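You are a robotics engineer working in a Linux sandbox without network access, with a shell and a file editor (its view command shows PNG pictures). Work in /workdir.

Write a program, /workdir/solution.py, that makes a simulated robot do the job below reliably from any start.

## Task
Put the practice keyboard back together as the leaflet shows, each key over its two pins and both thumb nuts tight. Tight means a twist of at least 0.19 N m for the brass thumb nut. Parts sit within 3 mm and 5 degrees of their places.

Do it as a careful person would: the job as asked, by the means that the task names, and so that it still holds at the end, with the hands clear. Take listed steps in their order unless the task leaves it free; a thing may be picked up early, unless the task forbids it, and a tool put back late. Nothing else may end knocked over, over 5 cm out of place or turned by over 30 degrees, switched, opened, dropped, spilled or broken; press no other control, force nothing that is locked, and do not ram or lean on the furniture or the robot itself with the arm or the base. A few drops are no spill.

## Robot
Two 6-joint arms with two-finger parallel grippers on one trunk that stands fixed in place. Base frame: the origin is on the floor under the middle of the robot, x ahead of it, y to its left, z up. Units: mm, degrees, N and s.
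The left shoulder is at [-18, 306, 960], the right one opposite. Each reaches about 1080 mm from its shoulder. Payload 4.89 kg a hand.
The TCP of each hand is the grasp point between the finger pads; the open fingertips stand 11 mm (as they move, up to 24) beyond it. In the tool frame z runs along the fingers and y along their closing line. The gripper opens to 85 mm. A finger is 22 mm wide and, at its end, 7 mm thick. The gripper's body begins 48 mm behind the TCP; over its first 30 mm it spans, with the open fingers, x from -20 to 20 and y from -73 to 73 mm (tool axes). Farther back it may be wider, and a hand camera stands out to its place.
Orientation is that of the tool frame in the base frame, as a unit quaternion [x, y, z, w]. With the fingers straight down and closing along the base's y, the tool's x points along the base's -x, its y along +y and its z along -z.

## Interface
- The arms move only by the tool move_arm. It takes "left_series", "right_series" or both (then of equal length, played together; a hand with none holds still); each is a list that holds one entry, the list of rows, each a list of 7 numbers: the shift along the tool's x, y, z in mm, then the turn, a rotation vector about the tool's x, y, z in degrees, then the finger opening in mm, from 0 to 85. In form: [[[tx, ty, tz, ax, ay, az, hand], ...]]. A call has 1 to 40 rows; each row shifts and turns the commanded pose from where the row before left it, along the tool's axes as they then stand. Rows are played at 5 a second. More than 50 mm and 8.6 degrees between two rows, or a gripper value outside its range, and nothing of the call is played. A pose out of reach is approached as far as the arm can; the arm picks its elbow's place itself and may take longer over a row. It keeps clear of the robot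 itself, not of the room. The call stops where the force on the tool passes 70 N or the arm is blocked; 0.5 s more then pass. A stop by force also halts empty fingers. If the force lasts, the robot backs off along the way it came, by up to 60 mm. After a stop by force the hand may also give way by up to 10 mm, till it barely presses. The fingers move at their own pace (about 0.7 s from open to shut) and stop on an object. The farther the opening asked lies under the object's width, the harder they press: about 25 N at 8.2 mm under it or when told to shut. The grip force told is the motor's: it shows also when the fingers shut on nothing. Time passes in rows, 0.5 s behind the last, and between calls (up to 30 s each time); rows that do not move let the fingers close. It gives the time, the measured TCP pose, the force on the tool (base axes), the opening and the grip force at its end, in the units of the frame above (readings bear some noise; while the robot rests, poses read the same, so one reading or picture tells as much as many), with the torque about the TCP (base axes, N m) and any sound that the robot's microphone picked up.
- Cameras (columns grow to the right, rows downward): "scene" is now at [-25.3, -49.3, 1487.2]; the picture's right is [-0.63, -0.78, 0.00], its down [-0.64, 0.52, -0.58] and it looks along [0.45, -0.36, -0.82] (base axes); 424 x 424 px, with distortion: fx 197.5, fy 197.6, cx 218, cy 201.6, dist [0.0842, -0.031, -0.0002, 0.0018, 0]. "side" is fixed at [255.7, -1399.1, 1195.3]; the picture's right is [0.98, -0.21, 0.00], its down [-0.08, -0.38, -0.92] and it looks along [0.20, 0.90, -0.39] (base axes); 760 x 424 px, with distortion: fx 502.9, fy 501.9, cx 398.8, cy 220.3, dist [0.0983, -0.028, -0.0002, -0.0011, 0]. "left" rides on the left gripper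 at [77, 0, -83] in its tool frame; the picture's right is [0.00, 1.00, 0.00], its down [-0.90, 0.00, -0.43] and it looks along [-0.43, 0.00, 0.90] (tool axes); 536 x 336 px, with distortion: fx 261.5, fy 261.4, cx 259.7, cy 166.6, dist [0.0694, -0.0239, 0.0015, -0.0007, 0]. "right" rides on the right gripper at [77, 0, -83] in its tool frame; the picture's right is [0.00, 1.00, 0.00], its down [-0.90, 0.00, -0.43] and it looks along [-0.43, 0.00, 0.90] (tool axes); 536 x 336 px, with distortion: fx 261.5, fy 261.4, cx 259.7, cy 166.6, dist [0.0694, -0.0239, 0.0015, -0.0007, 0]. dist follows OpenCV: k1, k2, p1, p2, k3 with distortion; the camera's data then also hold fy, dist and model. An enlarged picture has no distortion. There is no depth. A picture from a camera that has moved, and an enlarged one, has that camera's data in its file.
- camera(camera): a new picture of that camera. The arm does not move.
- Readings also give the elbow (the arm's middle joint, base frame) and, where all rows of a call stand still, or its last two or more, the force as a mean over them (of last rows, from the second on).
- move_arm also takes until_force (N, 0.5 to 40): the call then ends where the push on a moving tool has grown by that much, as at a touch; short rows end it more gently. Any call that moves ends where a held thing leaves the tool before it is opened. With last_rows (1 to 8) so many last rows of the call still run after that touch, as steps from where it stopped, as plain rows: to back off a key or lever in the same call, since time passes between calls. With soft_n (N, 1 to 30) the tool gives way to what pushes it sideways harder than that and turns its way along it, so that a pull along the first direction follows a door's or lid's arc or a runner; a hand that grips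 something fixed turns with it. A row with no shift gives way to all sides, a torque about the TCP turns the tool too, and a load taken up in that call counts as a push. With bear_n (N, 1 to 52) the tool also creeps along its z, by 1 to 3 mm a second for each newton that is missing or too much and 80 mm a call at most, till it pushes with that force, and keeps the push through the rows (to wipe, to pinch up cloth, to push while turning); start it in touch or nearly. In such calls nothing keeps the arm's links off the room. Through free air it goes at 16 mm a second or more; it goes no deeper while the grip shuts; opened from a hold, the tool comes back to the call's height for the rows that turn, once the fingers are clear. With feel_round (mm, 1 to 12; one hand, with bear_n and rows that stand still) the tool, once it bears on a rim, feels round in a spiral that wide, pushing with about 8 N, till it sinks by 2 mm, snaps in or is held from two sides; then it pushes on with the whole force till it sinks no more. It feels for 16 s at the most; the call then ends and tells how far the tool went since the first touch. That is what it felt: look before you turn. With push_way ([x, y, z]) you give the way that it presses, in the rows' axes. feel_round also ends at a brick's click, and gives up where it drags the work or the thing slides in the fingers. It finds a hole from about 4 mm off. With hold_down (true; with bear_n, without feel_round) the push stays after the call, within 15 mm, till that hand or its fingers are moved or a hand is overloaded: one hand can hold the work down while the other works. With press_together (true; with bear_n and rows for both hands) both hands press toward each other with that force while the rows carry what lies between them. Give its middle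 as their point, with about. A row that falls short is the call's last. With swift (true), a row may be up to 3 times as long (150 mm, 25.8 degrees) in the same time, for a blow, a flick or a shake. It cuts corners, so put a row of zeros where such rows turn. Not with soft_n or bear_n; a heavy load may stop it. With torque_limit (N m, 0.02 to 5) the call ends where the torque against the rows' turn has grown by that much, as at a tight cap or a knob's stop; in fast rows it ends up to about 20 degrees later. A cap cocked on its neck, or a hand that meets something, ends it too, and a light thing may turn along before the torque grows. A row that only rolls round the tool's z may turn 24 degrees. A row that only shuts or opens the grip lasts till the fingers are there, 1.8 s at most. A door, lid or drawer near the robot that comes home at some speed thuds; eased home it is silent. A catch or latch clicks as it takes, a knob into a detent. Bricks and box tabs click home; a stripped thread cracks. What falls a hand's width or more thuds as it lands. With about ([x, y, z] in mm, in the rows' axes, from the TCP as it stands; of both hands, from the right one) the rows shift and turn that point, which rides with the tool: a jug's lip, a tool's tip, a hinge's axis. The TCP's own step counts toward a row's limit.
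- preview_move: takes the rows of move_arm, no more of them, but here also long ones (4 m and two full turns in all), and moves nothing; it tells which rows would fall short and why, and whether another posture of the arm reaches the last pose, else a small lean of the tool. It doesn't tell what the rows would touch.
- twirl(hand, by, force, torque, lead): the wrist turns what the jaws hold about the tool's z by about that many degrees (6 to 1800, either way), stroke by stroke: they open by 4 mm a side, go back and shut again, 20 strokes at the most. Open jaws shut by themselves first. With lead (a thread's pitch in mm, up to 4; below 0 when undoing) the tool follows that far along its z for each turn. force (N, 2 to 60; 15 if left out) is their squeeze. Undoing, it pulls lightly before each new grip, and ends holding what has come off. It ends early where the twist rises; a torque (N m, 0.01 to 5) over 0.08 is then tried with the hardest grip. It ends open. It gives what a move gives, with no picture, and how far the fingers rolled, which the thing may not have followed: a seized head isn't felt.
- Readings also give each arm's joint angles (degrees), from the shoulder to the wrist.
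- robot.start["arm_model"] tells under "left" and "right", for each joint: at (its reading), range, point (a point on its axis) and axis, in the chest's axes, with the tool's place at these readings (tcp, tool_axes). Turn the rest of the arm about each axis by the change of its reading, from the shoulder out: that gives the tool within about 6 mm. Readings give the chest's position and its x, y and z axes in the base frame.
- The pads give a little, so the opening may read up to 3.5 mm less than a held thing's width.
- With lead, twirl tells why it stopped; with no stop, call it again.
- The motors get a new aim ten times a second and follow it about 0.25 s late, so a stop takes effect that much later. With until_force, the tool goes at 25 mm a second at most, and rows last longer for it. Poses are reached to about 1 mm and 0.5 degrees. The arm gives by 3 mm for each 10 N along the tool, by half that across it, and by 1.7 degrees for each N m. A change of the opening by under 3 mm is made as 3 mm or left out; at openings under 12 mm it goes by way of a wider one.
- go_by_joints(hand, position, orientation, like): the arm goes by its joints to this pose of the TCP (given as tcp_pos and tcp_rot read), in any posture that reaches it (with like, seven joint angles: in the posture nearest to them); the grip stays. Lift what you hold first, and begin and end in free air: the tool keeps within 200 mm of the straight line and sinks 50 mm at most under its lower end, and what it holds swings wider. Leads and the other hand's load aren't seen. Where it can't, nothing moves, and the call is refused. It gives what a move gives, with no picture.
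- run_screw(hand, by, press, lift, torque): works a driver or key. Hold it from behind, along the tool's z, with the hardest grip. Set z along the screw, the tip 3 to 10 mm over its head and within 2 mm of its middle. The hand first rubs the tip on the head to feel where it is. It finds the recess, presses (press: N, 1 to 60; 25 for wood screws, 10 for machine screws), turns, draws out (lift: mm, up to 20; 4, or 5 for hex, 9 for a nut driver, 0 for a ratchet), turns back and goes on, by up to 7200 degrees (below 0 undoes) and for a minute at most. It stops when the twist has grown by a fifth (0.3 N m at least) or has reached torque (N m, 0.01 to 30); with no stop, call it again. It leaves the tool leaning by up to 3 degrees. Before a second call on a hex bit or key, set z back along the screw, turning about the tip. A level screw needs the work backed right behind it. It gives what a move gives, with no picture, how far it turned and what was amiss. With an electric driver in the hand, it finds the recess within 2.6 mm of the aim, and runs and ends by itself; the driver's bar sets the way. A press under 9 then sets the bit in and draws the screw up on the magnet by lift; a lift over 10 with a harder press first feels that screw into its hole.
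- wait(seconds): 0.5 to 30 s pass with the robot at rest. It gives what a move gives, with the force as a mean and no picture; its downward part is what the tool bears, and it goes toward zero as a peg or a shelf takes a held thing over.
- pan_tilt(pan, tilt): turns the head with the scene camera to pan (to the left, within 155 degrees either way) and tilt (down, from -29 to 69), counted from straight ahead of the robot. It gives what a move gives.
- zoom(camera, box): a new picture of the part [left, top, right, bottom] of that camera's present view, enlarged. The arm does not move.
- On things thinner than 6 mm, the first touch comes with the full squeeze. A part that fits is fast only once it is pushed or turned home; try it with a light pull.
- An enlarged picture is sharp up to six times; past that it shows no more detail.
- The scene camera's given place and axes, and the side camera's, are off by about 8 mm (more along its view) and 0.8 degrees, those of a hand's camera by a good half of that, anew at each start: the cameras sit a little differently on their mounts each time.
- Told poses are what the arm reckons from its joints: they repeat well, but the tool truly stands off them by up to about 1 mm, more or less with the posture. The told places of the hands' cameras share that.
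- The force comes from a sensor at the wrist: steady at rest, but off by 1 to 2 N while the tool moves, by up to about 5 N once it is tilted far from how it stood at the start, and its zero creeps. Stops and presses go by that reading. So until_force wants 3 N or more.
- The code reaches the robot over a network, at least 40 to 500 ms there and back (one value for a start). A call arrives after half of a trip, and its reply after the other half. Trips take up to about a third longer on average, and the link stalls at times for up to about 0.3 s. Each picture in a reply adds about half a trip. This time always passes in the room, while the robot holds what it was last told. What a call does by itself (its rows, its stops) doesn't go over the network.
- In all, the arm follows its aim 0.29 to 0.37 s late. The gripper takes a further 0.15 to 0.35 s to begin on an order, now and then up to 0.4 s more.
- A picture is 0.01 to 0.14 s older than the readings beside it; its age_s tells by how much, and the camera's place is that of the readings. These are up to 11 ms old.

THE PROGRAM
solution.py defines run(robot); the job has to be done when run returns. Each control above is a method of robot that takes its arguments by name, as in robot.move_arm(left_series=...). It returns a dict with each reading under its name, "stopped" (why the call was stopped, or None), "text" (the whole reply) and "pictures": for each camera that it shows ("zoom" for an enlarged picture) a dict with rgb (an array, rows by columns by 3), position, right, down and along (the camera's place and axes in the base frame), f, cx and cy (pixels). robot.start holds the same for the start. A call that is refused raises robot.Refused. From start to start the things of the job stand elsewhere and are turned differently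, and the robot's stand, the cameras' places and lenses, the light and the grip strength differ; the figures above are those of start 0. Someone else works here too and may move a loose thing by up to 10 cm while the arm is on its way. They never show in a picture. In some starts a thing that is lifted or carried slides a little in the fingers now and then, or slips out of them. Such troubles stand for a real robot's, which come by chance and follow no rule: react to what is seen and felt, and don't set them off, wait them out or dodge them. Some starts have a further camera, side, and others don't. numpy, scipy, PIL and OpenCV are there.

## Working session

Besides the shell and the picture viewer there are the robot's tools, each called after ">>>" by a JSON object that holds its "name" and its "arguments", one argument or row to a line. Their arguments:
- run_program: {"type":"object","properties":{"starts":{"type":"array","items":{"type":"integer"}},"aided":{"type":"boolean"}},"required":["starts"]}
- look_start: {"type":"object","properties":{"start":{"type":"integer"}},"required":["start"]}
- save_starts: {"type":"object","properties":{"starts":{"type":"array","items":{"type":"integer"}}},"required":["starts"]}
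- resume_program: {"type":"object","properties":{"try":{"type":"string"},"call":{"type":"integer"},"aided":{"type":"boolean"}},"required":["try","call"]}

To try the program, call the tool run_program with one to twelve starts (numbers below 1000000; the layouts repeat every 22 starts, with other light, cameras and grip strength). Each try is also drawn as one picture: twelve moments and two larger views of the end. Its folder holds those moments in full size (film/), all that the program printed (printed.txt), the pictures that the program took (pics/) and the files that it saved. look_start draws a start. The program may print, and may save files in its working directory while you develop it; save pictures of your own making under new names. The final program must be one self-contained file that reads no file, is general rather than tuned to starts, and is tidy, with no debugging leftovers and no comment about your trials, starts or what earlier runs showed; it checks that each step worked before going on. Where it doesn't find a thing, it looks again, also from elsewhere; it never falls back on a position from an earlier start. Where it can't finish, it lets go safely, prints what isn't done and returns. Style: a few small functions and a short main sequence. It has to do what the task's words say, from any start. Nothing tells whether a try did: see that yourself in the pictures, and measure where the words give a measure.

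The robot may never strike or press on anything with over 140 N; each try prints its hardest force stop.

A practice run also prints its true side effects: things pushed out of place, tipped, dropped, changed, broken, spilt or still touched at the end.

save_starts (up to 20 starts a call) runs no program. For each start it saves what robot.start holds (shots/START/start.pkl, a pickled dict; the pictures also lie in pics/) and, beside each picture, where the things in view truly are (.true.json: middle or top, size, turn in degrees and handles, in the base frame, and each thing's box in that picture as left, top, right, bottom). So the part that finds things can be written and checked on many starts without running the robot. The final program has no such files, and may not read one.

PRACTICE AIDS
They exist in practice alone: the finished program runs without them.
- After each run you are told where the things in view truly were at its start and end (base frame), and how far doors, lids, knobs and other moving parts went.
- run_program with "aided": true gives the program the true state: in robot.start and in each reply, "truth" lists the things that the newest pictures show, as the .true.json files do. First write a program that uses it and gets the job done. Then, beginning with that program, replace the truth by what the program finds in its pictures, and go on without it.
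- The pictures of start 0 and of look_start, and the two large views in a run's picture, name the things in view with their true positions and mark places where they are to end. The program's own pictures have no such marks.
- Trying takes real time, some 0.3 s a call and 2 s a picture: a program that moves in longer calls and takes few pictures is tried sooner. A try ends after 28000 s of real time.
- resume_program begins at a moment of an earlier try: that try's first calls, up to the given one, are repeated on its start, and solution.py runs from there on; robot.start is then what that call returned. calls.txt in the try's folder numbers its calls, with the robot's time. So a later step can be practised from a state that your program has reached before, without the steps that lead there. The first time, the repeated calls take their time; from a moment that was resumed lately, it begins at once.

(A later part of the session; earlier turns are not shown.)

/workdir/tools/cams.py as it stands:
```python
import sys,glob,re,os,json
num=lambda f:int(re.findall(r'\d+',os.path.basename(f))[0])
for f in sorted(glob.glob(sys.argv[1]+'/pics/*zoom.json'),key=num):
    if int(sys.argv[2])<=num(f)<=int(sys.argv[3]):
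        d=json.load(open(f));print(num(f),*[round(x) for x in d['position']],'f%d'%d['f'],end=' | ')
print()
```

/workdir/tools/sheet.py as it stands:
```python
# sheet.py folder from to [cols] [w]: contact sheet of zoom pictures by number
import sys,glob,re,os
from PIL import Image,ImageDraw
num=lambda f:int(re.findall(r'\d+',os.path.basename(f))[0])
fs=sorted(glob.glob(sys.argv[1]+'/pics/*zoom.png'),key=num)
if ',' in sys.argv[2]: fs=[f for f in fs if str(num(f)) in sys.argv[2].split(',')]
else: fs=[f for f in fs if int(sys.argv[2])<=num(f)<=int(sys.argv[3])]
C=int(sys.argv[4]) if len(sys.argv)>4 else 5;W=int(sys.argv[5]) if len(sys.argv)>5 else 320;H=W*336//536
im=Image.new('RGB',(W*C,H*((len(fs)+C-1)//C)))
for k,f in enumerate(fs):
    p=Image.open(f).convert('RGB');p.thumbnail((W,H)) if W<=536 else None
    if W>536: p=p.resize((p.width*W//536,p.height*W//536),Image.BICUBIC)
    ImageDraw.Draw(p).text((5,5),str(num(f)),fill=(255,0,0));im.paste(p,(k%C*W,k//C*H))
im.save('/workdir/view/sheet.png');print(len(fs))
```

View /workdir/view/sheet.png

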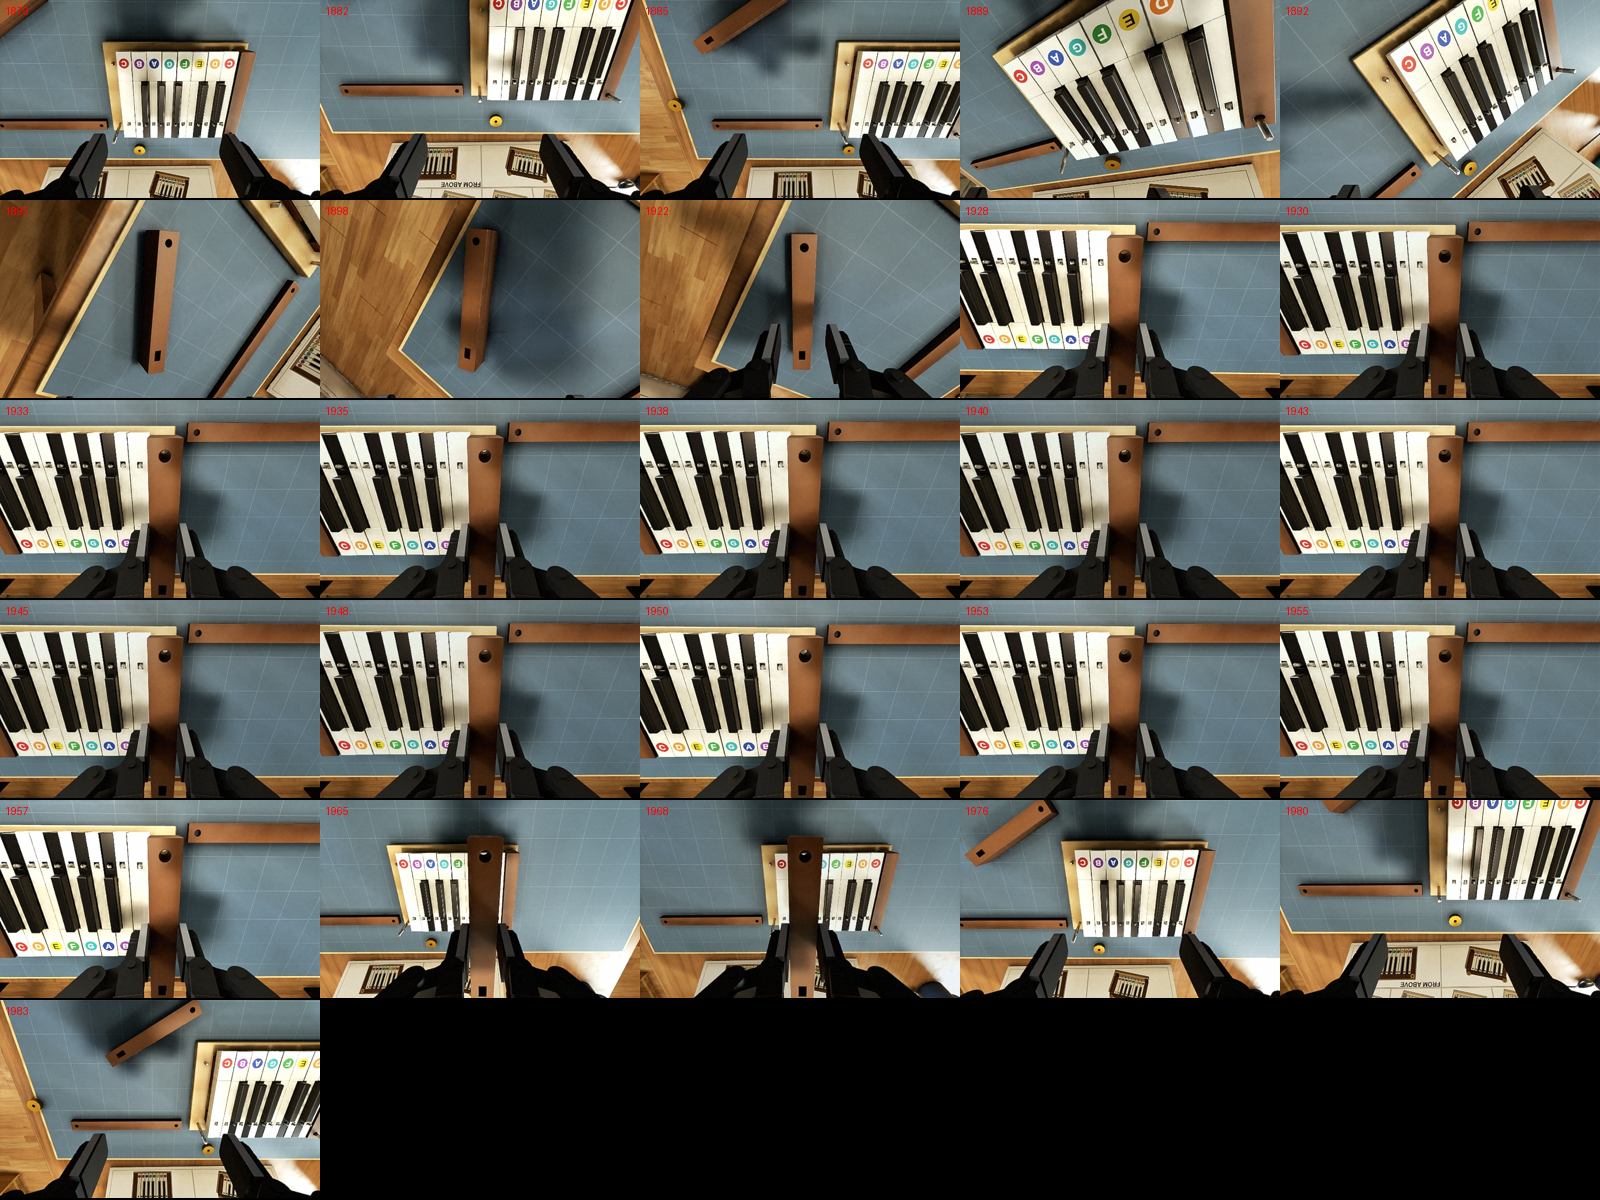

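```bash
cd /workdir && cat src/f_find.py; sed -n 1,58p src/b_shapes.py
```

```text
# ---------------------------------------------------------------- finding things

HUES = {'red': 0, 'orange': 32, 'yellow': 56, 'green': 130, 'teal': 180, 'blue': 228, 'purple': 290}
ROLLS = (0, 90, -90, 180)
LIFTS = (0, 22, 48, 68)  # a part may lie on the mat, on another part, on the keys or on the rail
CLEAR, FAIR, FAINT = 0.85, 0.65, 0.45  # scores of a match


def has_colour(rgb, colour):
    """Tells the kit's colours in a picture that is balanced on the mat."""
    red, yellow = (np.log((rgb[..., k] + 5) / (rgb[..., k + 1] + 5)) for k in (0, 1))
    light = rgb.max(-1)
    return {'white': (light > 130) & (abs(red) < 0.11) & (abs(yellow) < 0.2),
            'black': (light < 60) & (abs(red) < 0.2) & (yellow > -0.12) | (light < 25),
            'brown': (red > 0.22) & (red < 1.0) & (red > yellow - 0.03),
            'green': (red < -0.3) & (yellow > 0.15),
            'brass': (yellow > 0.7) & (yellow > 3 * red) & (light > 50),
            'red': (red > 0.7) & (yellow < 0.35)}[colour]


def colour_votes(views, grid, colour):
    """For each point of the grid, the share of the views in which it has that colour."""
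    votes, count = np.zeros((2, *grid.shape[:2]), np.float32)
    for view in views:
        shown = view.shows(grid.reshape(-1, 3)).reshape(votes.shape)
        rgb = view.colours(view.project(grid))
        lit = rgb[shown & (rgb.min(2) > 40) & (rgb.max(2) < 220)]
        if len(lit) > 1000:
            mat = lit[blueness(lit) > min(0.01, np.percentile(blueness(lit), 90) - 0.05)]
            balanced = rgb / np.percentile(mat, 60, axis=0) * (100, 125, 150)
            balanced[rgb.min(2) > 215] = 255
            votes += shown & has_colour(balanced, colour)
            count += shown
    return votes / np.maximum(count, 1)


def patches(votes, grid, width, length, apart=0.7):
    """Level poses of the rectangles of that size that the votes fill best."""
    step = norm(grid[0, 1] - grid[0, 0])
    x, y = np.meshgrid(*[np.arange(-int(length * 0.65 / step) - 4, int(length * 0.65 / step) + 5) * step] * 2)
    yaws, scores = np.arange(0, 180, 4.0), []
    for c, s in zip(np.cos(np.radians(yaws)), np.sin(np.radians(yaws))):
        out = np.maximum(abs(c * x + s * y) - width / 2, abs(c * y - s * x) - length / 2)
        inside, rim = out < 0, (out > 2) & (out < 10)
        scores.append(cv2.filter2D(votes, -1, inside / inside.sum() - 0.7 * rim / rim.sum()))
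    fill, yaws = np.max(scores, 0), yaws[np.argmax(scores, 0)] + heading(grid[0, 1] - grid[0, 0])
    while fill.max() > 0.12:
        at = np.unravel_index(fill.argmax(), fill.shape)
        pose = shift(*grid[at]) @ turn(z=yaws[at])
        yield pose
        fill[(abs(apply(inv(pose), grid)[..., :2]) < (width / 2 + 5, length * apart)).all(2)] = 0


def marks_match(thing, views, others):
    """From -1 to 1: whether the holes and dots that should be in sight are there."""
    total, count = 0.0, 0.5
    for view, (point, beside, face, colour) in itertools.product(views, thing.shape.marks):
        pair = np.array([point, beside], float)
        facing = unit(apply(inv(thing.pose), view.pose[:3, 3]) - point)[2] * face
        if facing > 0.25 and in_sight(thing, pair, view, others).all():
            spot, plain = view.colours(view.project(apply(thing.pose, pair))) + 10
            r, g, b = spot / plain
            tint = np.array([r - (g + b) / 2, 0.866 * (g - b)])
            if colour == 'hole':
                match = np.clip((0.8 - g) * 5, -1, 1) * min(1.0, plain.max() / 80)
            else:
                off = (heading(tint) - HUES[colour] + 180) % 360 - 180
                match = 2 * np.exp(-(off / 22) ** 2) * min(1.0, norm(tint) / 0.1) - 1
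            total, count = total + match * facing, count + facing
    return total / count


def nearest_views(views, point):
    return sorted((view for view in views if view.shows(point[None])), key=lambda v: norm(v.pose[:3, 3] - point))[:4]


def rated(guess, views, slack, others):
    """A fit with a score by its edges and marks, of about 1 for a clear match."""
    support, thing = fit(guess, views, slack, others, searches=2)
    return support + 0.3 * marks_match(thing, views, others) - 0.04 * (thing.pose[2, 2] < 0.5), thing


def perch(patch, length, others):
    """How far a long part on that patch of ground is lifted and tilted by the things under it."""
    points = np.array([(0, y, z) for y in np.linspace(-0.4, 0.4, 41) * length for z in range(0, 80, 2)])
    solid = np.min([other.distance(apply(patch, points)) for other in others], 0) < 0
    _, y, z = points[solid | (points[:, 2] == 0)].T
    return min((((z - np.tan(np.radians(tilt)) * y).max(), tilt) for tilt in sorted(range(-42, 43, 3), key=abs)),
               key=lambda rest: rest[0])


def readings(patch, shapes, rolls, views, mat, others):
    """Each of the shapes fitted to a patch in each way that it may lie: on the pins' tips or between them,
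    or, with a lower score, on something that it hides."""
    found, views = [], nearest_views(views, patch[:3, 3])
    afloat = patch[2, 3] - mat[2, 3] - shapes[0].size[2] / 2
    beyond = (abs(apply(inv(mat), patch[:3, 3])[:2]) - MAT.size[:2] / 2).max()
    patch = at_height(patch, mat[2, 3] - np.interp(beyond, (-5, 15), (0, MAT.size[2] - 2)))
    rests = {perch(patch, shapes[0].size[1], [other for other in others if other.shape is not but]) for but in (None, PINS)}
    unseen = {(afloat, 0)} if afloat > max(rests)[0] + 12 else set()
    for shape, roll, yaw, (lift, tilt) in itertools.product(shapes, rolls, (0, 180), rests | unseen):
        slack = np.array([7, 9, 7, 7, 10, 3] if lift else
                         [7, 9, 4, 3, 10, 2.5] if beyond > -20 else [6, 8, 1.5, 0.5, 1.5, 2.5])
        if not (yaw and shape in (STRIP, RAIL, NUT) or roll == 180 and shape in (RAIL, NUT)):
            middle = patch @ shift(z=lift + shape.size[0 if roll % 180 else 2] / 2) @ turn(x=tilt)
            guess = Thing(shape, middle @ turn(z=yaw) @ turn(y=roll) @ shift(*-shape.middle))
            score, thing = rated(guess, views, slack[[2, 1, 0, 5, 4, 3]] if roll % 180 else slack, others)
            found.append((score - 0.2 * ((lift, tilt) in unseen), thing))
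    return found


def discover(shapes, views, mat, known, leaflet, least):
    """Finds as many of the wanted parts as the views show, apart from the known things: first the clear,
    upright ones, then those that lie otherwise or on top of something, and last faint ones, down to the least score."""
    found = []
    for colour, length in sorted({(shape.colour, shape.size[1]) for shape in shapes}, reverse=True):
        alike = [shape for shape in shapes if (shape.colour, shape.size[1]) == (colour, length)]
        width, _, height = alike[0].size
        grids = {lift: ground_grid(mat @ shift(0, 65, lift + height / 2 - 2), 500, 280, 2.5) for lift in LIFTS}
        votes_at = functools.cache(lambda lift: colour_votes(views, grids[lift], colour))
        scored = {lift: [] for lift in LIFTS}
        for lift, rolls, enough, apart in ((0, ROLLS[:1], CLEAR, 0.7), (0, ROLLS, FAIR, 0.7), (0, ROLLS, FAIR, 0.25),
                                           *((lift, ROLLS, FAIR, 0.5) for lift in LIFTS[1:]),
                                           *((lift, ROLLS, FAINT, 0.5 if lift else 0.25) for lift in LIFTS)):
            if not alike or enough < least:
                continue
            grid, votes = grids[lift], votes_at(lift)
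            for thing in known + found:
                votes[votes > 0] *= thing.distance(grid[votes > 0]) > 4
            spots = (spot for spot in patches(votes, grid, width, length, apart) if leaflet.distance(spot[None, :3, 3]) > 12)
            scored[lift] += [pair for patch in itertools.islice(spots, len(alike) + 3)
                             for pair in readings(patch, list(dict.fromkeys(alike)), rolls, views, mat, known + found)]
            for score, thing in sorted(scored[lift], key=lambda pair: -pair[0]):
                thing.score = score
                if score > enough and thing.shape in alike and not any(map(thing.overlaps, known + found + [leaflet])):
                    found.append(thing)
                    alike.remove(thing.shape)
    return found


def spot_leaflet(views, mat):
    """Finds the leaflet, which leans behind the mat, by its foot and its sides."""
    return best(fit(Thing(LEAFLET, mat @ shift(u, v) @ LEANING), views, (9, 9, 4, 1, 1, 2), searches=3)
                for u in range(-160, 161, 20) for v in (0, 20))


def spot_frame(views, mat):
    """Finds the key frame by the wider of its red felts."""
    grid = ground_grid(mat @ shift(z=29), 500, 260, 2.5)
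    spots = itertools.islice(patches(colour_votes(views, grid, 'red'), grid, 58, 188), 1)
    return best(fit(Thing(FRAME, at_height(patch, mat[2, 3] + 3) @ turn(z=yaw) @ shift(y=37)),
                    nearest_views(views, patch[:3, 3]), (8, 8, 6, 1, 1, 2), searches=2)
                for patch in spots for yaw in (90, -90))


# ---------------------------------------------------------------- the kit's shapes

def box_edges(boxes, spacing):
    """Samples of the outer edges of joined boxes: rows of point, direction and the two faces' normals."""
    axes, rows = np.eye(3), []
    for box, k, i, j in itertools.product(np.reshape(boxes, (-1, 3, 2)), range(3), (0, 1), (0, 1)):
        a, b = (k + 1) % 3, (k + 2) % 3
        length = box[k, 1] - box[k, 0]
        count = int(max(length / spacing, min(length / (1.7, 3, 5)[k], 8)))
        for along in np.linspace(*box[k], count + 2)[1:-1]:
            point = axes[k] * along + axes[a] * box[a, i] + axes[b] * box[b, j]
            rows.append([point, axes[k], axes[a] * (2 * i - 1), axes[b] * (2 * j - 1)])
    rows = np.array(rows)
    aside = 0.2 * (rows[:, 2] - rows[:, 3])
    return rows[(distance(rows[:, 0] + aside, boxes) > 0) & (distance(rows[:, 0] - aside, boxes) > 0)]


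def ring(x, y, z, radius, face=1, rim=False):
    """Edge samples of a circle on an upper or lower face, or round its rim."""
    rows = []
    for a in np.linspace(0, 2 * np.pi, 30 if rim else 14, endpoint=False):
        out, up = np.array([np.cos(a), np.sin(a), 0]), (0, 0, face)
        rows.append([out * radius + (x, y, z), np.cross(up, out), out if rim else up, up])
    return np.array(rows)


def slot(x, y, z, width, length, face=1):
    """Edge samples of a rectangular hole in an upper or lower face."""
    rows = box_edges([(x - width / 2, x + width / 2, y - length / 2, y + length / 2, z - 1, z)], max(1.8, length / 6))
    rows = rows[rows[:, 0, 2] == z]
    rows[:, 2:] = 0, 0, face
    return rows


class Shape:
    """A thing's solid, the edges that show on it, and its marks: spots with a colour of their own.

    A part's y runs along it and its z up. The fingers close along x on its last box.
    """

    def __init__(self, name, colour, boxes, lines=(), marks=(), spacing=12.0, solid=True):
        self.name, self.colour, self.boxes, self.marks = name, colour, np.array(boxes, float), marks
        outline = box_edges(self.boxes, spacing)
        self.edges = np.vstack([*[outline] * solid, *lines])
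        self.corners = corners(boxes)
        self.skin = np.vstack([self.corners, outline[:, 0]])
        self.size = np.ptp(self.corners, axis=0)
        self.middle = self.corners.min(0) + self.size / 2


class Thing:
    def __init__(self, shape, pose):
        self.shape, self.pose = shape, pose

    @property
    def middle(self):
        return apply(self.pose, self.shape.middle)
```

```bash
cd /workdir && cat src/e_fit.py; python tools/cams.py keep040/160 0 110
```

```text
# ---------------------------------------------------------------- fitting shapes to pictures

def in_sight(thing, points, view, others):
    """Which of a thing's own points the view shows."""
    eye, world = view.pose[:3, 3], apply(thing.pose, points)
    seen = view.shows(world) & ~blocked(points, apply(inv(thing.pose), eye), thing.shape.boxes, -0.1)
    for other in others:
        if seen.any() and norm(other.middle - thing.middle) < (max(other.shape.size) + max(thing.shape.size)) * 0.6:
            back = inv(other.pose)
            seen[seen] = ~blocked(apply(back, world[seen]), apply(back, eye), other.shape.boxes, 0.5)
    return seen


def edge_profiles(thing, view, others, reach):
    """For each edge sample in sight: the contrast along a line across it, that line's step in mm,
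    a pixel's size there, and how the sample moves along the line as the thing moves about its middle."""
    edges, eye = thing.shape.edges, apply(inv(thing.pose), view.pose[:3, 3])
    facing = np.einsum('nkj,nj->nk', edges[:, 2:], unit(eye - edges[:, 0]))
    edges = edges[(facing.max(1) > 0) & (abs(facing.min(1) - 0.06) > 0.06)]
    edges = edges[in_sight(thing, edges[:, 0], view, others)]
    if not len(edges):
        return None
    points, ray = edges[:, 0], edges[:, 0] - eye
    across = unit(np.cross(edges[:, 1], ray))
    pixels, ahead, aside = (view.project(apply(thing.pose, points + d)) for d in (0, edges[:, 1], across))
    along = unit(ahead - pixels)
    normal = along[:, ::-1] * [1, -1]
    per_mm = ((aside - pixels) * normal).sum(1)
    step = np.maximum(reach / 24, 0.4 / abs(per_mm))
    line = pixels[:, None] + np.arange(-24, 25)[:, None] * (normal * (step * per_mm)[:, None])[:, None]
    rgb = view.colours(line[:, None] + np.array([-1.3, 0, 1.3])[:, None, None] * along[:, None, None]).mean(1)
    slope = norm(ndimage.gaussian_filter1d(np.sqrt(rgb + 15), 1.3, axis=1, order=1), axis=2)
    contrast = slope / np.minimum(step * abs(per_mm), 1.0)[:, None]
    lever = np.radians(np.cross(points - thing.shape.middle, across))
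    return contrast, step, 1 / abs(per_mm), np.hstack([across, lever])


def edge_peaks(contrast, step):
    """The places (mm) and weights (0 to 1) of the clearest edges on each line."""
    left, mid, right = contrast[:, :-2], contrast[:, 1:-1], contrast[:, 2:]
    height = mid * ((mid > left) & (mid >= right))
    best = np.argsort(-height, axis=1)[:, :5]
    left, mid, right, height = (np.take_along_axis(a, best, 1) for a in (left, mid, right, height))
    places = best - 23 + 0.5 * (left - right) / np.minimum(left - 2 * mid + right, -1e-6)
    return places.clip(-24, 24) * step[:, None], height ** 2 / (height ** 2 + 0.4 ** 2)


def coarse_step(places, weights, pixel, motion, slack):
    """The move within the slack that lays most samples on edges, by a narrowing random search."""
    draw, moves = np.random.default_rng(0), np.zeros((1, 6))
    squares = np.float32(np.arange(-60, 61) / 3 - places.T.copy()[..., None]) ** 2
    for blur, spread in ((2.0, 0.6), (1.5, 0.3), (1.0, 0.15), (0.7, 0.07)):
        width = np.float32(np.maximum(blur, 0.7 * pixel))[:, None]
        gain = np.exp((np.float32(np.log(weights.T + 1e-6))[..., None] - squares * (0.5 / width ** 2)).max(0))
        tries = moves[draw.integers(len(moves), size=700)] + draw.normal(size=(700, 6)) * slack * spread
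        tries = np.vstack([moves, tries])
        index = (np.float32(motion) @ np.float32(3 * tries.T) + 60.5).clip(0, 120).astype(np.int32)
        score = gain.take(index + 121 * np.arange(len(gain))[:, None]).mean(0) - 0.01 * ((tries / slack) ** 2).sum(1)
        moves = tries[np.argsort(-score)[:25]]
    return moves[0]


def fine_step(places, weights, pixel, motion, slack, gone):
    """The least-squares move onto the nearest edges, and the share of samples that then lie on one."""
    move = np.zeros(6)
    for blur in (1.0, 0.7, 0.5, 0.35, 0.25, 0.25):
        width = np.maximum(blur, 0.6 * pixel)
        share = weights * np.exp(-0.5 * ((places - (motion @ move)[:, None]) / width[:, None]) ** 2)
        share /= share.sum(1, keepdims=True) + 0.15
        trust = share / (0.5 + pixel[:, None]) ** 2 * 4
        move = np.linalg.solve(motion.T * trust.sum(1) @ motion + np.diag(slack ** -2.0),
                               motion.T @ (trust * places).sum(1) - gone * slack ** -2.0)
    miss = (places - (motion @ move)[:, None]) / np.maximum(0.5, 0.8 * pixel)[:, None]
    return move, (weights * np.exp(-0.5 * miss ** 2)).max(1).sum() / (len(miss) + 5)


def fit(thing, views, slack, others=(), searches=1):
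    """Moves a copy of the thing onto its edges in the views, by about the slack (mm and degrees, in
    its own axes). Gives the share of its edges that were found, and the copy."""
    slack, centre = np.array(slack, float), shift(*thing.shape.middle)
    fitted, support = Thing(thing.shape, thing.pose), 0.0
    for coarse in [True] * searches + [False] * 2:
        reach = min(20.0, 2.2 * slack[:3].max()) if coarse else 2.5
        found = [p for p in (edge_profiles(fitted, view, others, reach) for view in views) if p]
        if not found:
            return 0.0, fitted
        contrast, step, pixel, motion = (np.concatenate(column) for column in zip(*found))
        places, weights = edge_peaks(contrast, step)
        if coarse:
            move = coarse_step(places, weights, pixel, motion, slack)
        else:
            gone = to_six(inv(thing.pose @ centre) @ fitted.pose @ centre)
            move, support = fine_step(places, weights, pixel, motion, slack, gone)
        fitted.pose = fitted.pose @ centre @ from_six(move) @ inv(centre)
    return support, fitted


def best(scored):
    return max(scored, key=lambda pair: pair[0], default=(0.0, None))


def solve_mount(mount, frame, views):
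    """Corrects a camera's mount in place so that its views agree on the frame's pose.
    Gives that pose and how many of the views agree."""
    fits = [best(fit(Thing(FRAME, frame @ shift(x, y)), [view], (9, 9, 6, 1, 1, 2), searches=2)
                 for x in (-14, 0, 14) for y in (-14, 0, 14)) for view in views]
    pixels = [(view, view.project(seen.corners)) for view, (support, seen) in zip(views, fits) if support > 0.55]
    level = shift(*frame[:3, 3]) @ turn(z=heading(frame[:3, 0]))

    def misses(x):
        mount[:] = from_six(x[:6])
        points = apply(level @ from_six(x[6:]), FRAME.corners)
        rows = [(view.project(points) - seen).ravel() * 300 / view.f for view, seen in pixels]
        return np.concatenate([x[:3] / 5, x[3:6] / 0.5, x[9:11] / 0.5] + rows)

    solution = least_squares(misses, np.zeros(12), loss='soft_l1', f_scale=0.5).x
    return level @ from_six(solution[6:]), (misses(solution)[8:].reshape(-1, 48).std(1) < 0.8).sum()


6 9 -616 1288 f264 | 10 337 -399 1289 f264 | 13 550 -139 1288 f264 | 18 276 -1023 1081 f264 | 21 536 -1020 1081 f264 | 25 534 -811 1082 f264 | 28 275 -812 1081 f264 | 32 274 -602 1081 f264 | 35 534 -602 1081 f264 | 39 533 -392 1081 f264 | 42 273 -392 1081 f264 | 46 272 -183 1082 f264 | 49 532 -182 1081 f264 | 53 498 -520 1061 f386 | 57 355 -422 1002 f441 | 60 521 -610 1070 f359 | 64 415 -573 1082 f408 | 67 420 -561 1082 f366 | 71 442 -658 1061 f364 | 75 345 -842 988 f419 | 79 558 -819 1023 f409 | 84 489 -786 913 f264 | 92 498 -505 962 f264 | 94 498 -504 900 f264 | 97 499 -499 897 f264 | 99 498 -505 900 f264 | 101 499 -499 897 f264 | 109 326 -575 993 f395 | 
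```

```bash
cd /workdir && python tools/cams.py keep040/159 0 420; grep -v "zoom\|preview" keep040/159/calls.txt | grep -v "move_arm$" | head; echo; python tools/cams.py keep040/145 1240 1480
```

```text
6 379 -367 1288 f264 | 10 469 -43 1287 f264 | 16 441 290 1288 f264 | 23 421 -532 1081 f264 | 26 680 -529 1081 f264 | 30 678 -319 1081 f264 | 33 418 -323 1081 f264 | 37 416 -114 1082 f264 | 40 676 -111 1081 f264 | 44 629 67 1064 f264 | 47 413 97 1081 f264 | 53 412 306 1082 f264 | 57 672 309 1082 f264 | 61 635 -44 1058 f367 | 64 542 101 999 f448 | 68 588 -100 1068 f375 | 71 540 -62 1079 f369 | 74 549 -53 1079 f414 | 78 534 -149 1058 f386 | 85 548 -51 1059 f393 | 89 382 -105 1000 f443 | 92 632 -88 1067 f358 | 95 539 -150 1080 f368 | 99 532 -139 1080 f376 | 103 622 -180 1059 f410 | 107 478 -394 977 f589 | 111 692 -394 1035 f627 | 116 651 -294 914 f264 | 123 508 -134 963 f264 | 126 506 -133 899 f264 | 129 507 -132 901 f264 | 131 507 -133 902 f264 | 138 581 -228 1018 f348 | 141 488 -34 1023 f338 | 147 475 327 998 f419 | 151 474 112 1023 f411 | 156 622 197 921 f264 | 163 484 -65 971 f264 | 165 485 -66 939 f264 | 172 407 -120 1025 f399 | 175 602 -29 1041 f306 | 181 606 145 1012 f445 | 184 674 -13 992 f445 | 195 811 137 922 f264 | 202 511 -53 972 f264 | 204 510 -53 938 f264 | 206 511 -52 938 f264 | 208 511 -52 939 f264 | 211 511 -53 938 f264 | 217 421 -115 1025 f400 | 220 615 -23 1042 f313 | 224 403 246 1008 f404 | 227 457 454 1013 f404 | 234 419 360 922 f264 | 245 485 -56 1083 f264 | 248 484 -156 1083 f264 | 251 378 422 1052 f264 | 255 457 343 1053 f264 | 258 377 263 1052 f264 | 264 481 -25 1054 f264 | 267 560 -104 1053 f264 | 270 480 -185 1053 f264 | 274 422 -519 1061 f264 | 277 682 -520 1062 f264 | 280 682 -352 1063 f264 | 283 422 -352 1062 f264 | 286 422 -184 1063 f264 | 289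 682 -183 1063 f264 | 293 681 -15 1064 f264 | 296 422 -16 1064 f264 | 299 421 152 1064 f264 | 302 642 120 1049 f264 | 307 684 319 1062 f264 | 311 424 320 1062 f264 | 317 785 -254 1032 f650 | 320 661 -225 980 f644 | 323 712 -128 1054 f264 | 326 792 -208 1053 f264 | 329 712 -288 1053 f264 | 333 428 -519 1042 f264 | 336 688 -519 1042 f264 | 339 687 -379 1042 f264 | 342 428 -380 1042 f264 | 345 427 -240 1042 f264 | 348 687 -239 1043 f264 | 351 687 -100 1044 f264 | 354 428 -100 1044 f264 | 357 428 41 1044 f264 | 361 687 41 1044 f264 | 364 650 150 1030 f264 | 369 430 179 1042 f264 | 372 430 320 1042 f264 | 375 690 320 1043 f264 | 381 781 -269 1039 f650 | 384 658 -250 985 f650 | 387 710 -151 1053 f264 | 390 790 -231 1053 f264 | 393 710 -311 1052 f264 | 397 433 -520 1022 f264 | 400 692 -519 1022 f264 | 403 692 -399 1022 f264 | 406 433 -400 1022 f264 | 409 433 -280 1023 f264 | 412 692 -280 1023 f264 | 415 692 -160 1024 f264 | 418 432 -159 1024 f264 | 

1242 902 -221 977 f264 | 1245 899 -320 979 f264 | 1248 970 -216 877 f1387 | 1254 572 -163 1080 f264 | 1257 643 -234 1080 f264 | 1260 831 -210 1009 f264 | 1263 904 -219 977 f264 | 1266 900 -317 979 f264 | 1269 550 -144 1052 f264 | 1272 662 -143 1050 f264 | 1275 663 -256 1051 f264 | 1278 853 -447 1020 f264 | 1281 915 -286 956 f264 | 1284 869 -204 984 f264 | 1287 768 -362 1021 f264 | 1290 683 -277 1022 f264 | 1293 826 -111 1006 f264 | 1296 743 -31 1007 f264 | 1299 597 -193 1022 f264 | 1302 512 -108 1022 f264 | 1305 662 48 1007 f264 | 1308 428 -23 1022 f264 | 1311 343 61 1023 f264 | 1316 613 159 1022 f264 | 1319 528 244 1022 f264 | 1322 442 329 1022 f264 | 1325 259 146 1022 f264 | 1331 952 -224 878 f1410 | 1334 881 -140 976 f264 | 1337 954 -245 940 f264 | 1340 841 -459 1080 f264 | 1343 902 -263 1031 f264 | 1346 826 -147 1062 f264 | 1349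 692 -310 1081 f264 | 1352 543 -162 1082 f264 | 1355 682 -9 1061 f264 | 1358 395 -14 1081 f264 | 1363 580 169 1082 f264 | 1366 248 134 1081 f264 | 1369 431 318 1081 f264 | 1374 935 -90 943 f1148 | 1377 882 -135 977 f264 | 1380 956 -240 940 f264 | 1383 845 -455 1061 f264 | 1387 889 -298 988 f264 | 1390 816 -185 1018 f264 | 1393 726 -336 1062 f264 | 1396 607 -218 1061 f264 | 1399 745 -58 1044 f264 | 1402 632 53 1044 f264 | 1405 488 -99 1062 f264 | 1408 369 19 1062 f264 | 1413 554 203 1061 f264 | 1416 435 322 1062 f264 | 1419 252 138 1061 f264 | 1424 926 -21 918 f1163 | 1427 877 -141 977 f264 | 1430 951 -245 940 f264 | 1433 848 -450 1042 f264 | 1436 902 -292 972 f264 | 1439 845 -196 1002 f264 | 1442 750 -351 1042 f264 | 1445 650 -252 1042 f264 | 1448 790 -89 1025 f264 | 1451 695 4 1025 f264 | 1454 551 -154 1042 f264 | 1457 452 -55 1043 f264 | 1460 600 96 1025 f264 | 1464 352 44 1043 f264 | 1469 538 225 1042 f264 | 1472 255 142 1042 f264 | 1475 439 325 1042 f264 | 1480 969 -229 877 f1361 | 
```

```bash
cd /workdir && python tools/cams.py keep040/145 1130 1240 | tr '|' '\n' | tr -d '\n'; python tools/sheet.py keep040/145 1150 1266 6 268; cp view/sheet.png view/s145.png; python - <<'EOF'
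from PIL import Image
import glob
fs=sorted(glob.glob('/workdir/keep040/159/film/*.png'));print(fs)
ims=[Image.open(f'/workdir/keep040/159/pics/{n}_zoom.png').convert('RGB') for n in (234,251,255)]+[Image.open('/workdir/keep040/159/pics/000_scene.png').convert('RGB')]
o=Image.new('RGB',(1100,760))
for k,i in enumerate(ims):o.paste(i,(k%2*540,k//2*336))
o.save('/workdir/view/s159.png')
EOF
sed -n 222,236p keep040/159/calls.txt
```

```text
1132 650 -254 1041 f264  1135 791 -90 1024 f264  1138 696 2 1025 f264  1141 552 -155 1041 f264  1144 452 -57 1042 f264  1147 602 94 1024 f264  1150 353 42 1042 f264  1156 537 225 1042 f264  1159 255 141 1042 f264  1162 439 325 1042 f264  1167 1017 -268 883 f1282  1172 572 -165 1080 f264  1175 643 -235 1080 f264  1178 828 -220 1009 f264  1181 900 -229 977 f264  1184 896 -327 979 f264  1187 1018 -261 878 f1263  1192 572 -165 1080 f264  1195 643 -235 1080 f264  1198 829 -214 1009 f264  1202 901 -221 976 f264  1205 898 -321 979 f264  1208 966 -221 876 f1385  1213 572 -164 1080 f264  1216 643 -235 1080 f264  1219 827 -215 1009 f264  1222 899 -223 977 f264  1225 896 -322 979 f264  1228 968 -217 878 f1387  1233 572 -164 1080 f264  1236 643 -234 1080 f264  1239 830 -212 1009 f264  34
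['/workdir/keep040/159/film/00_0s.png', '/workdir/keep040/159/film/01_73s.png', '/workdir/keep040/159/film/02_137s.png', '/workdir/keep040/159/film/03_287s.png', '/workdir/keep040/159/film/04_457s.png', '/workdir/keep040/159/film/05_861s.png', '/workdir/keep040/159/film/06_1079s.png', '/workdir/keep040/159/film/07_1475s.png', '/workdir/keep040/159/film/08_1829s.png', '/workdir/keep040/159/film/09_2496s.png', '/workdir/keep040/159/film/10_2917s.png', '/workdir/keep040/159/film/11_3389s.png']
222 320.6 s preview_move
223 322.4 s move_arm
224 322.5 s zoom
225 333.8 s preview_move
226 334.8 s move_arm
227 338.1 s move_arm
228 342.8 s move_arm
229 342.9 s zoom
230 343.0 s preview_move
231 344.8 s move_arm
232 344.9 s zoom
233 345.1 s preview_move
234 346.9 s move_arm
235 347.0 s zoom
236 357.3 s preview_move
```

View /workdir/view/s145.png

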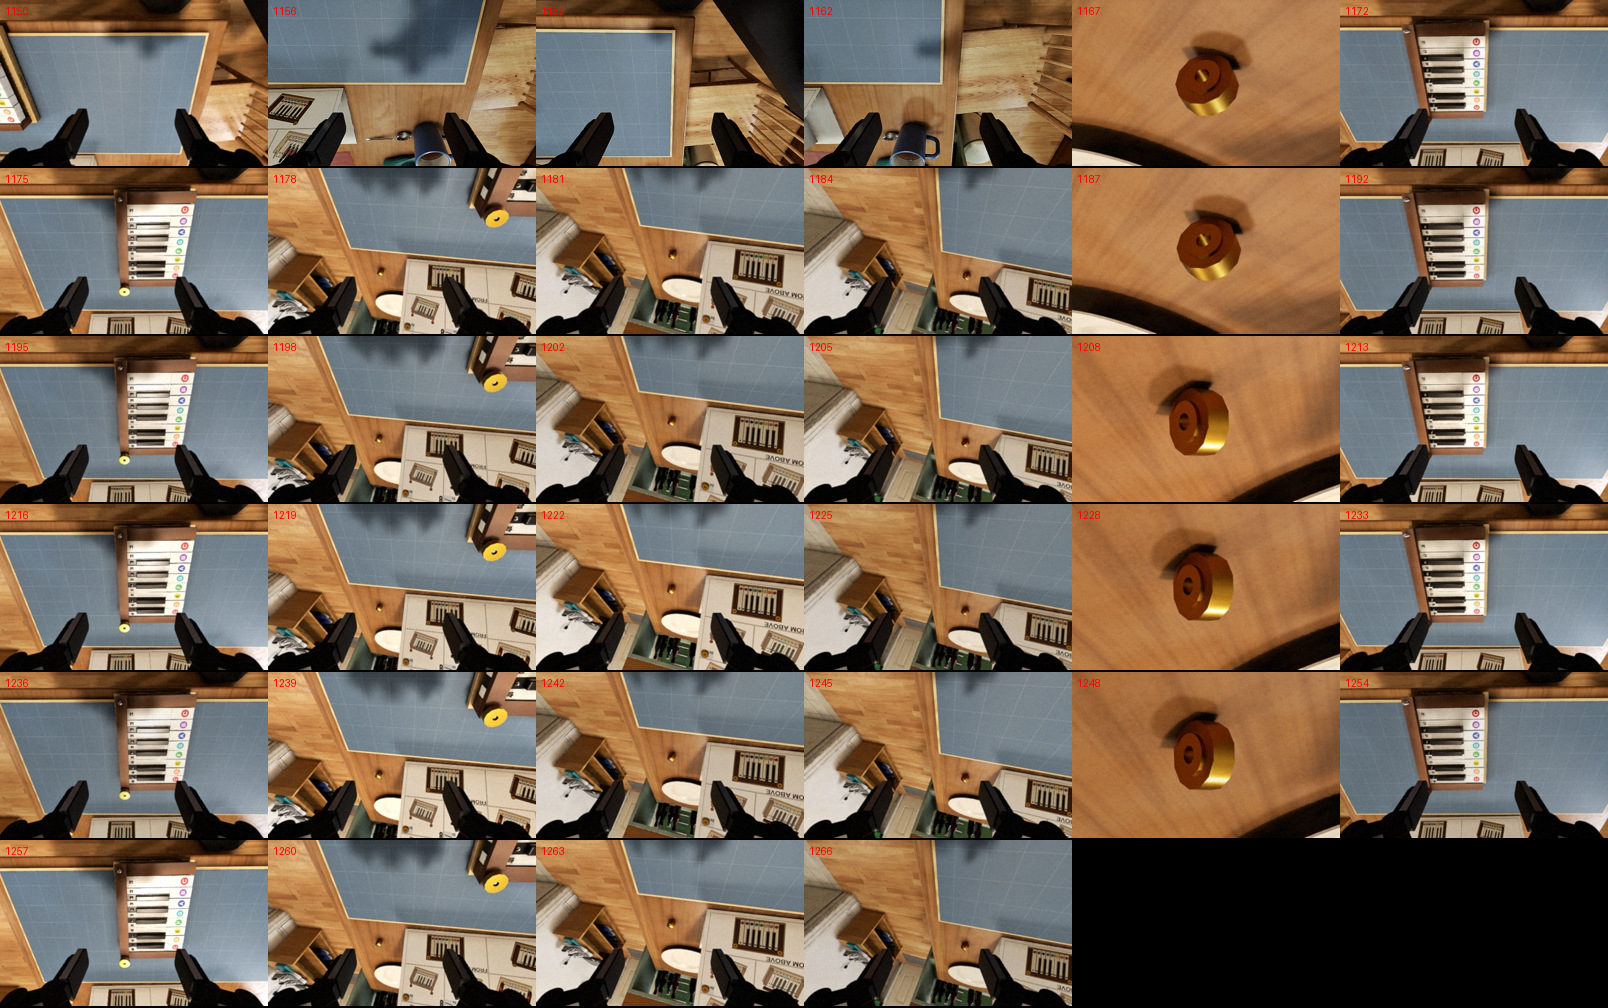

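View /workdir/view/s159.png

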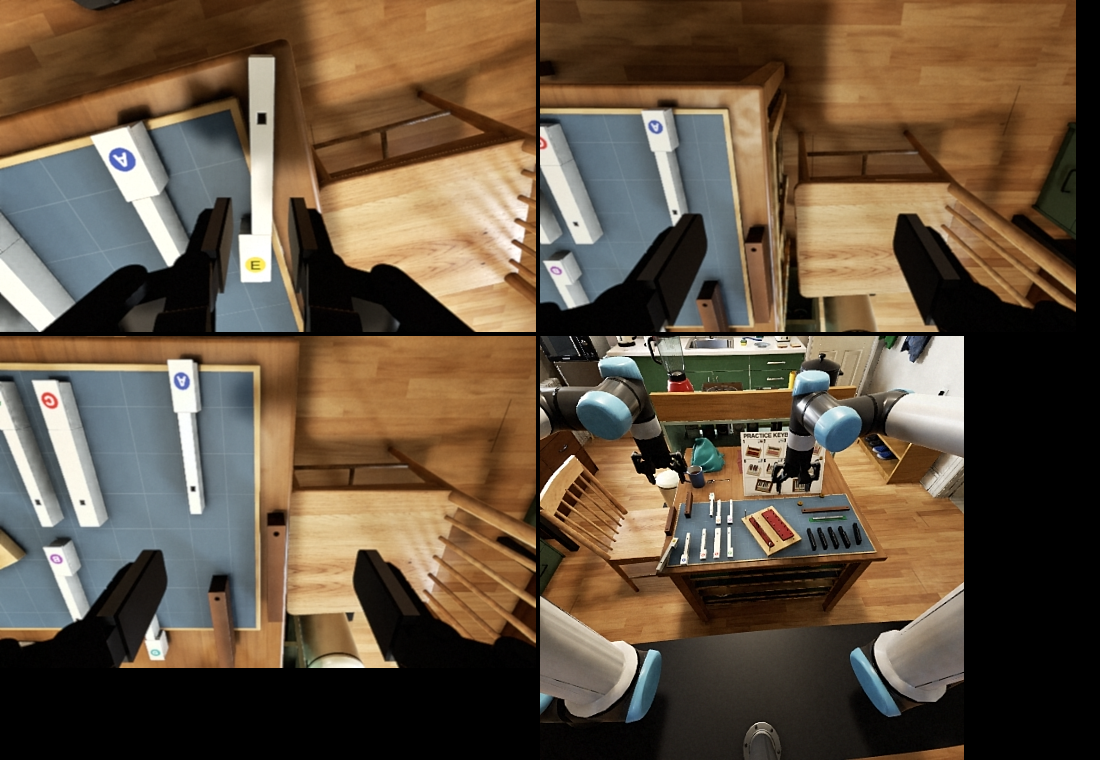

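```bash
cd /workdir && python tools/cams.py keep040/159 420 800 | tr '|' '\n' | awk '$5!="f264" || $4<990' | tr '\n' '|'; python tools/cams.py keep040/167 0 5000 | tr '|' '\n' | awk '$5=="f264" && $4<935 && $3>250' | tr '\n' '|'
```

```text
 451 663 -196 976 f644 | 454 788 -226 1028 f650 | 502 788 -236 1024 f644 | 505 664 -208 974 f650 | 576 785 -262 1035 f656 | 579 662 -232 983 f650 | 639 661 -197 985 f644 | 642 786 -225 1037 f647 | 654 631 109 1042 f434 | 657 670 -79 1014 f436 | 667 812 74 926 f264 | 674 537 -41 972 f264 | 676 537 -43 940 f264 | 682 436 -109 1024 f404 | 685 630 -17 1043 f323 | 690 491 141 1034 f454 | 693 490 -74 992 f466 | 793 624 84 926 f264 | 799 550 -36 976 f264 | | 182 656 283 921 f264 | 215 406 263 921 f264 | 373 614 322 922 f264 | 1109 528 435 927 f264 | 1465 559 410 927 f264 | 1616 529 431 929 f264 | 1881 501 451 896 f264 | 2134 539 419 895 f264 | 2553 588 392 916 f264 |
```

```bash
cd /workdir && python tools/sheet.py keep040/159 317,639,642,654,657,682 0 3 400; cp view/sheet.png view/s159.png;  python tools/sheet.py keep040/167 1109,1465,1616,1881,2134,2553 0 3 400; python -c "
from PIL import Image
a,b=Image.open('view/s159.png'),Image.open('view/sheet.png');o=Image.new('RGB',(a.width,a.height+b.height));o.paste(a,(0,0));o.paste(b,(0,a.height));o.save('view/sheet2.png')"
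```

```text
6
6
```

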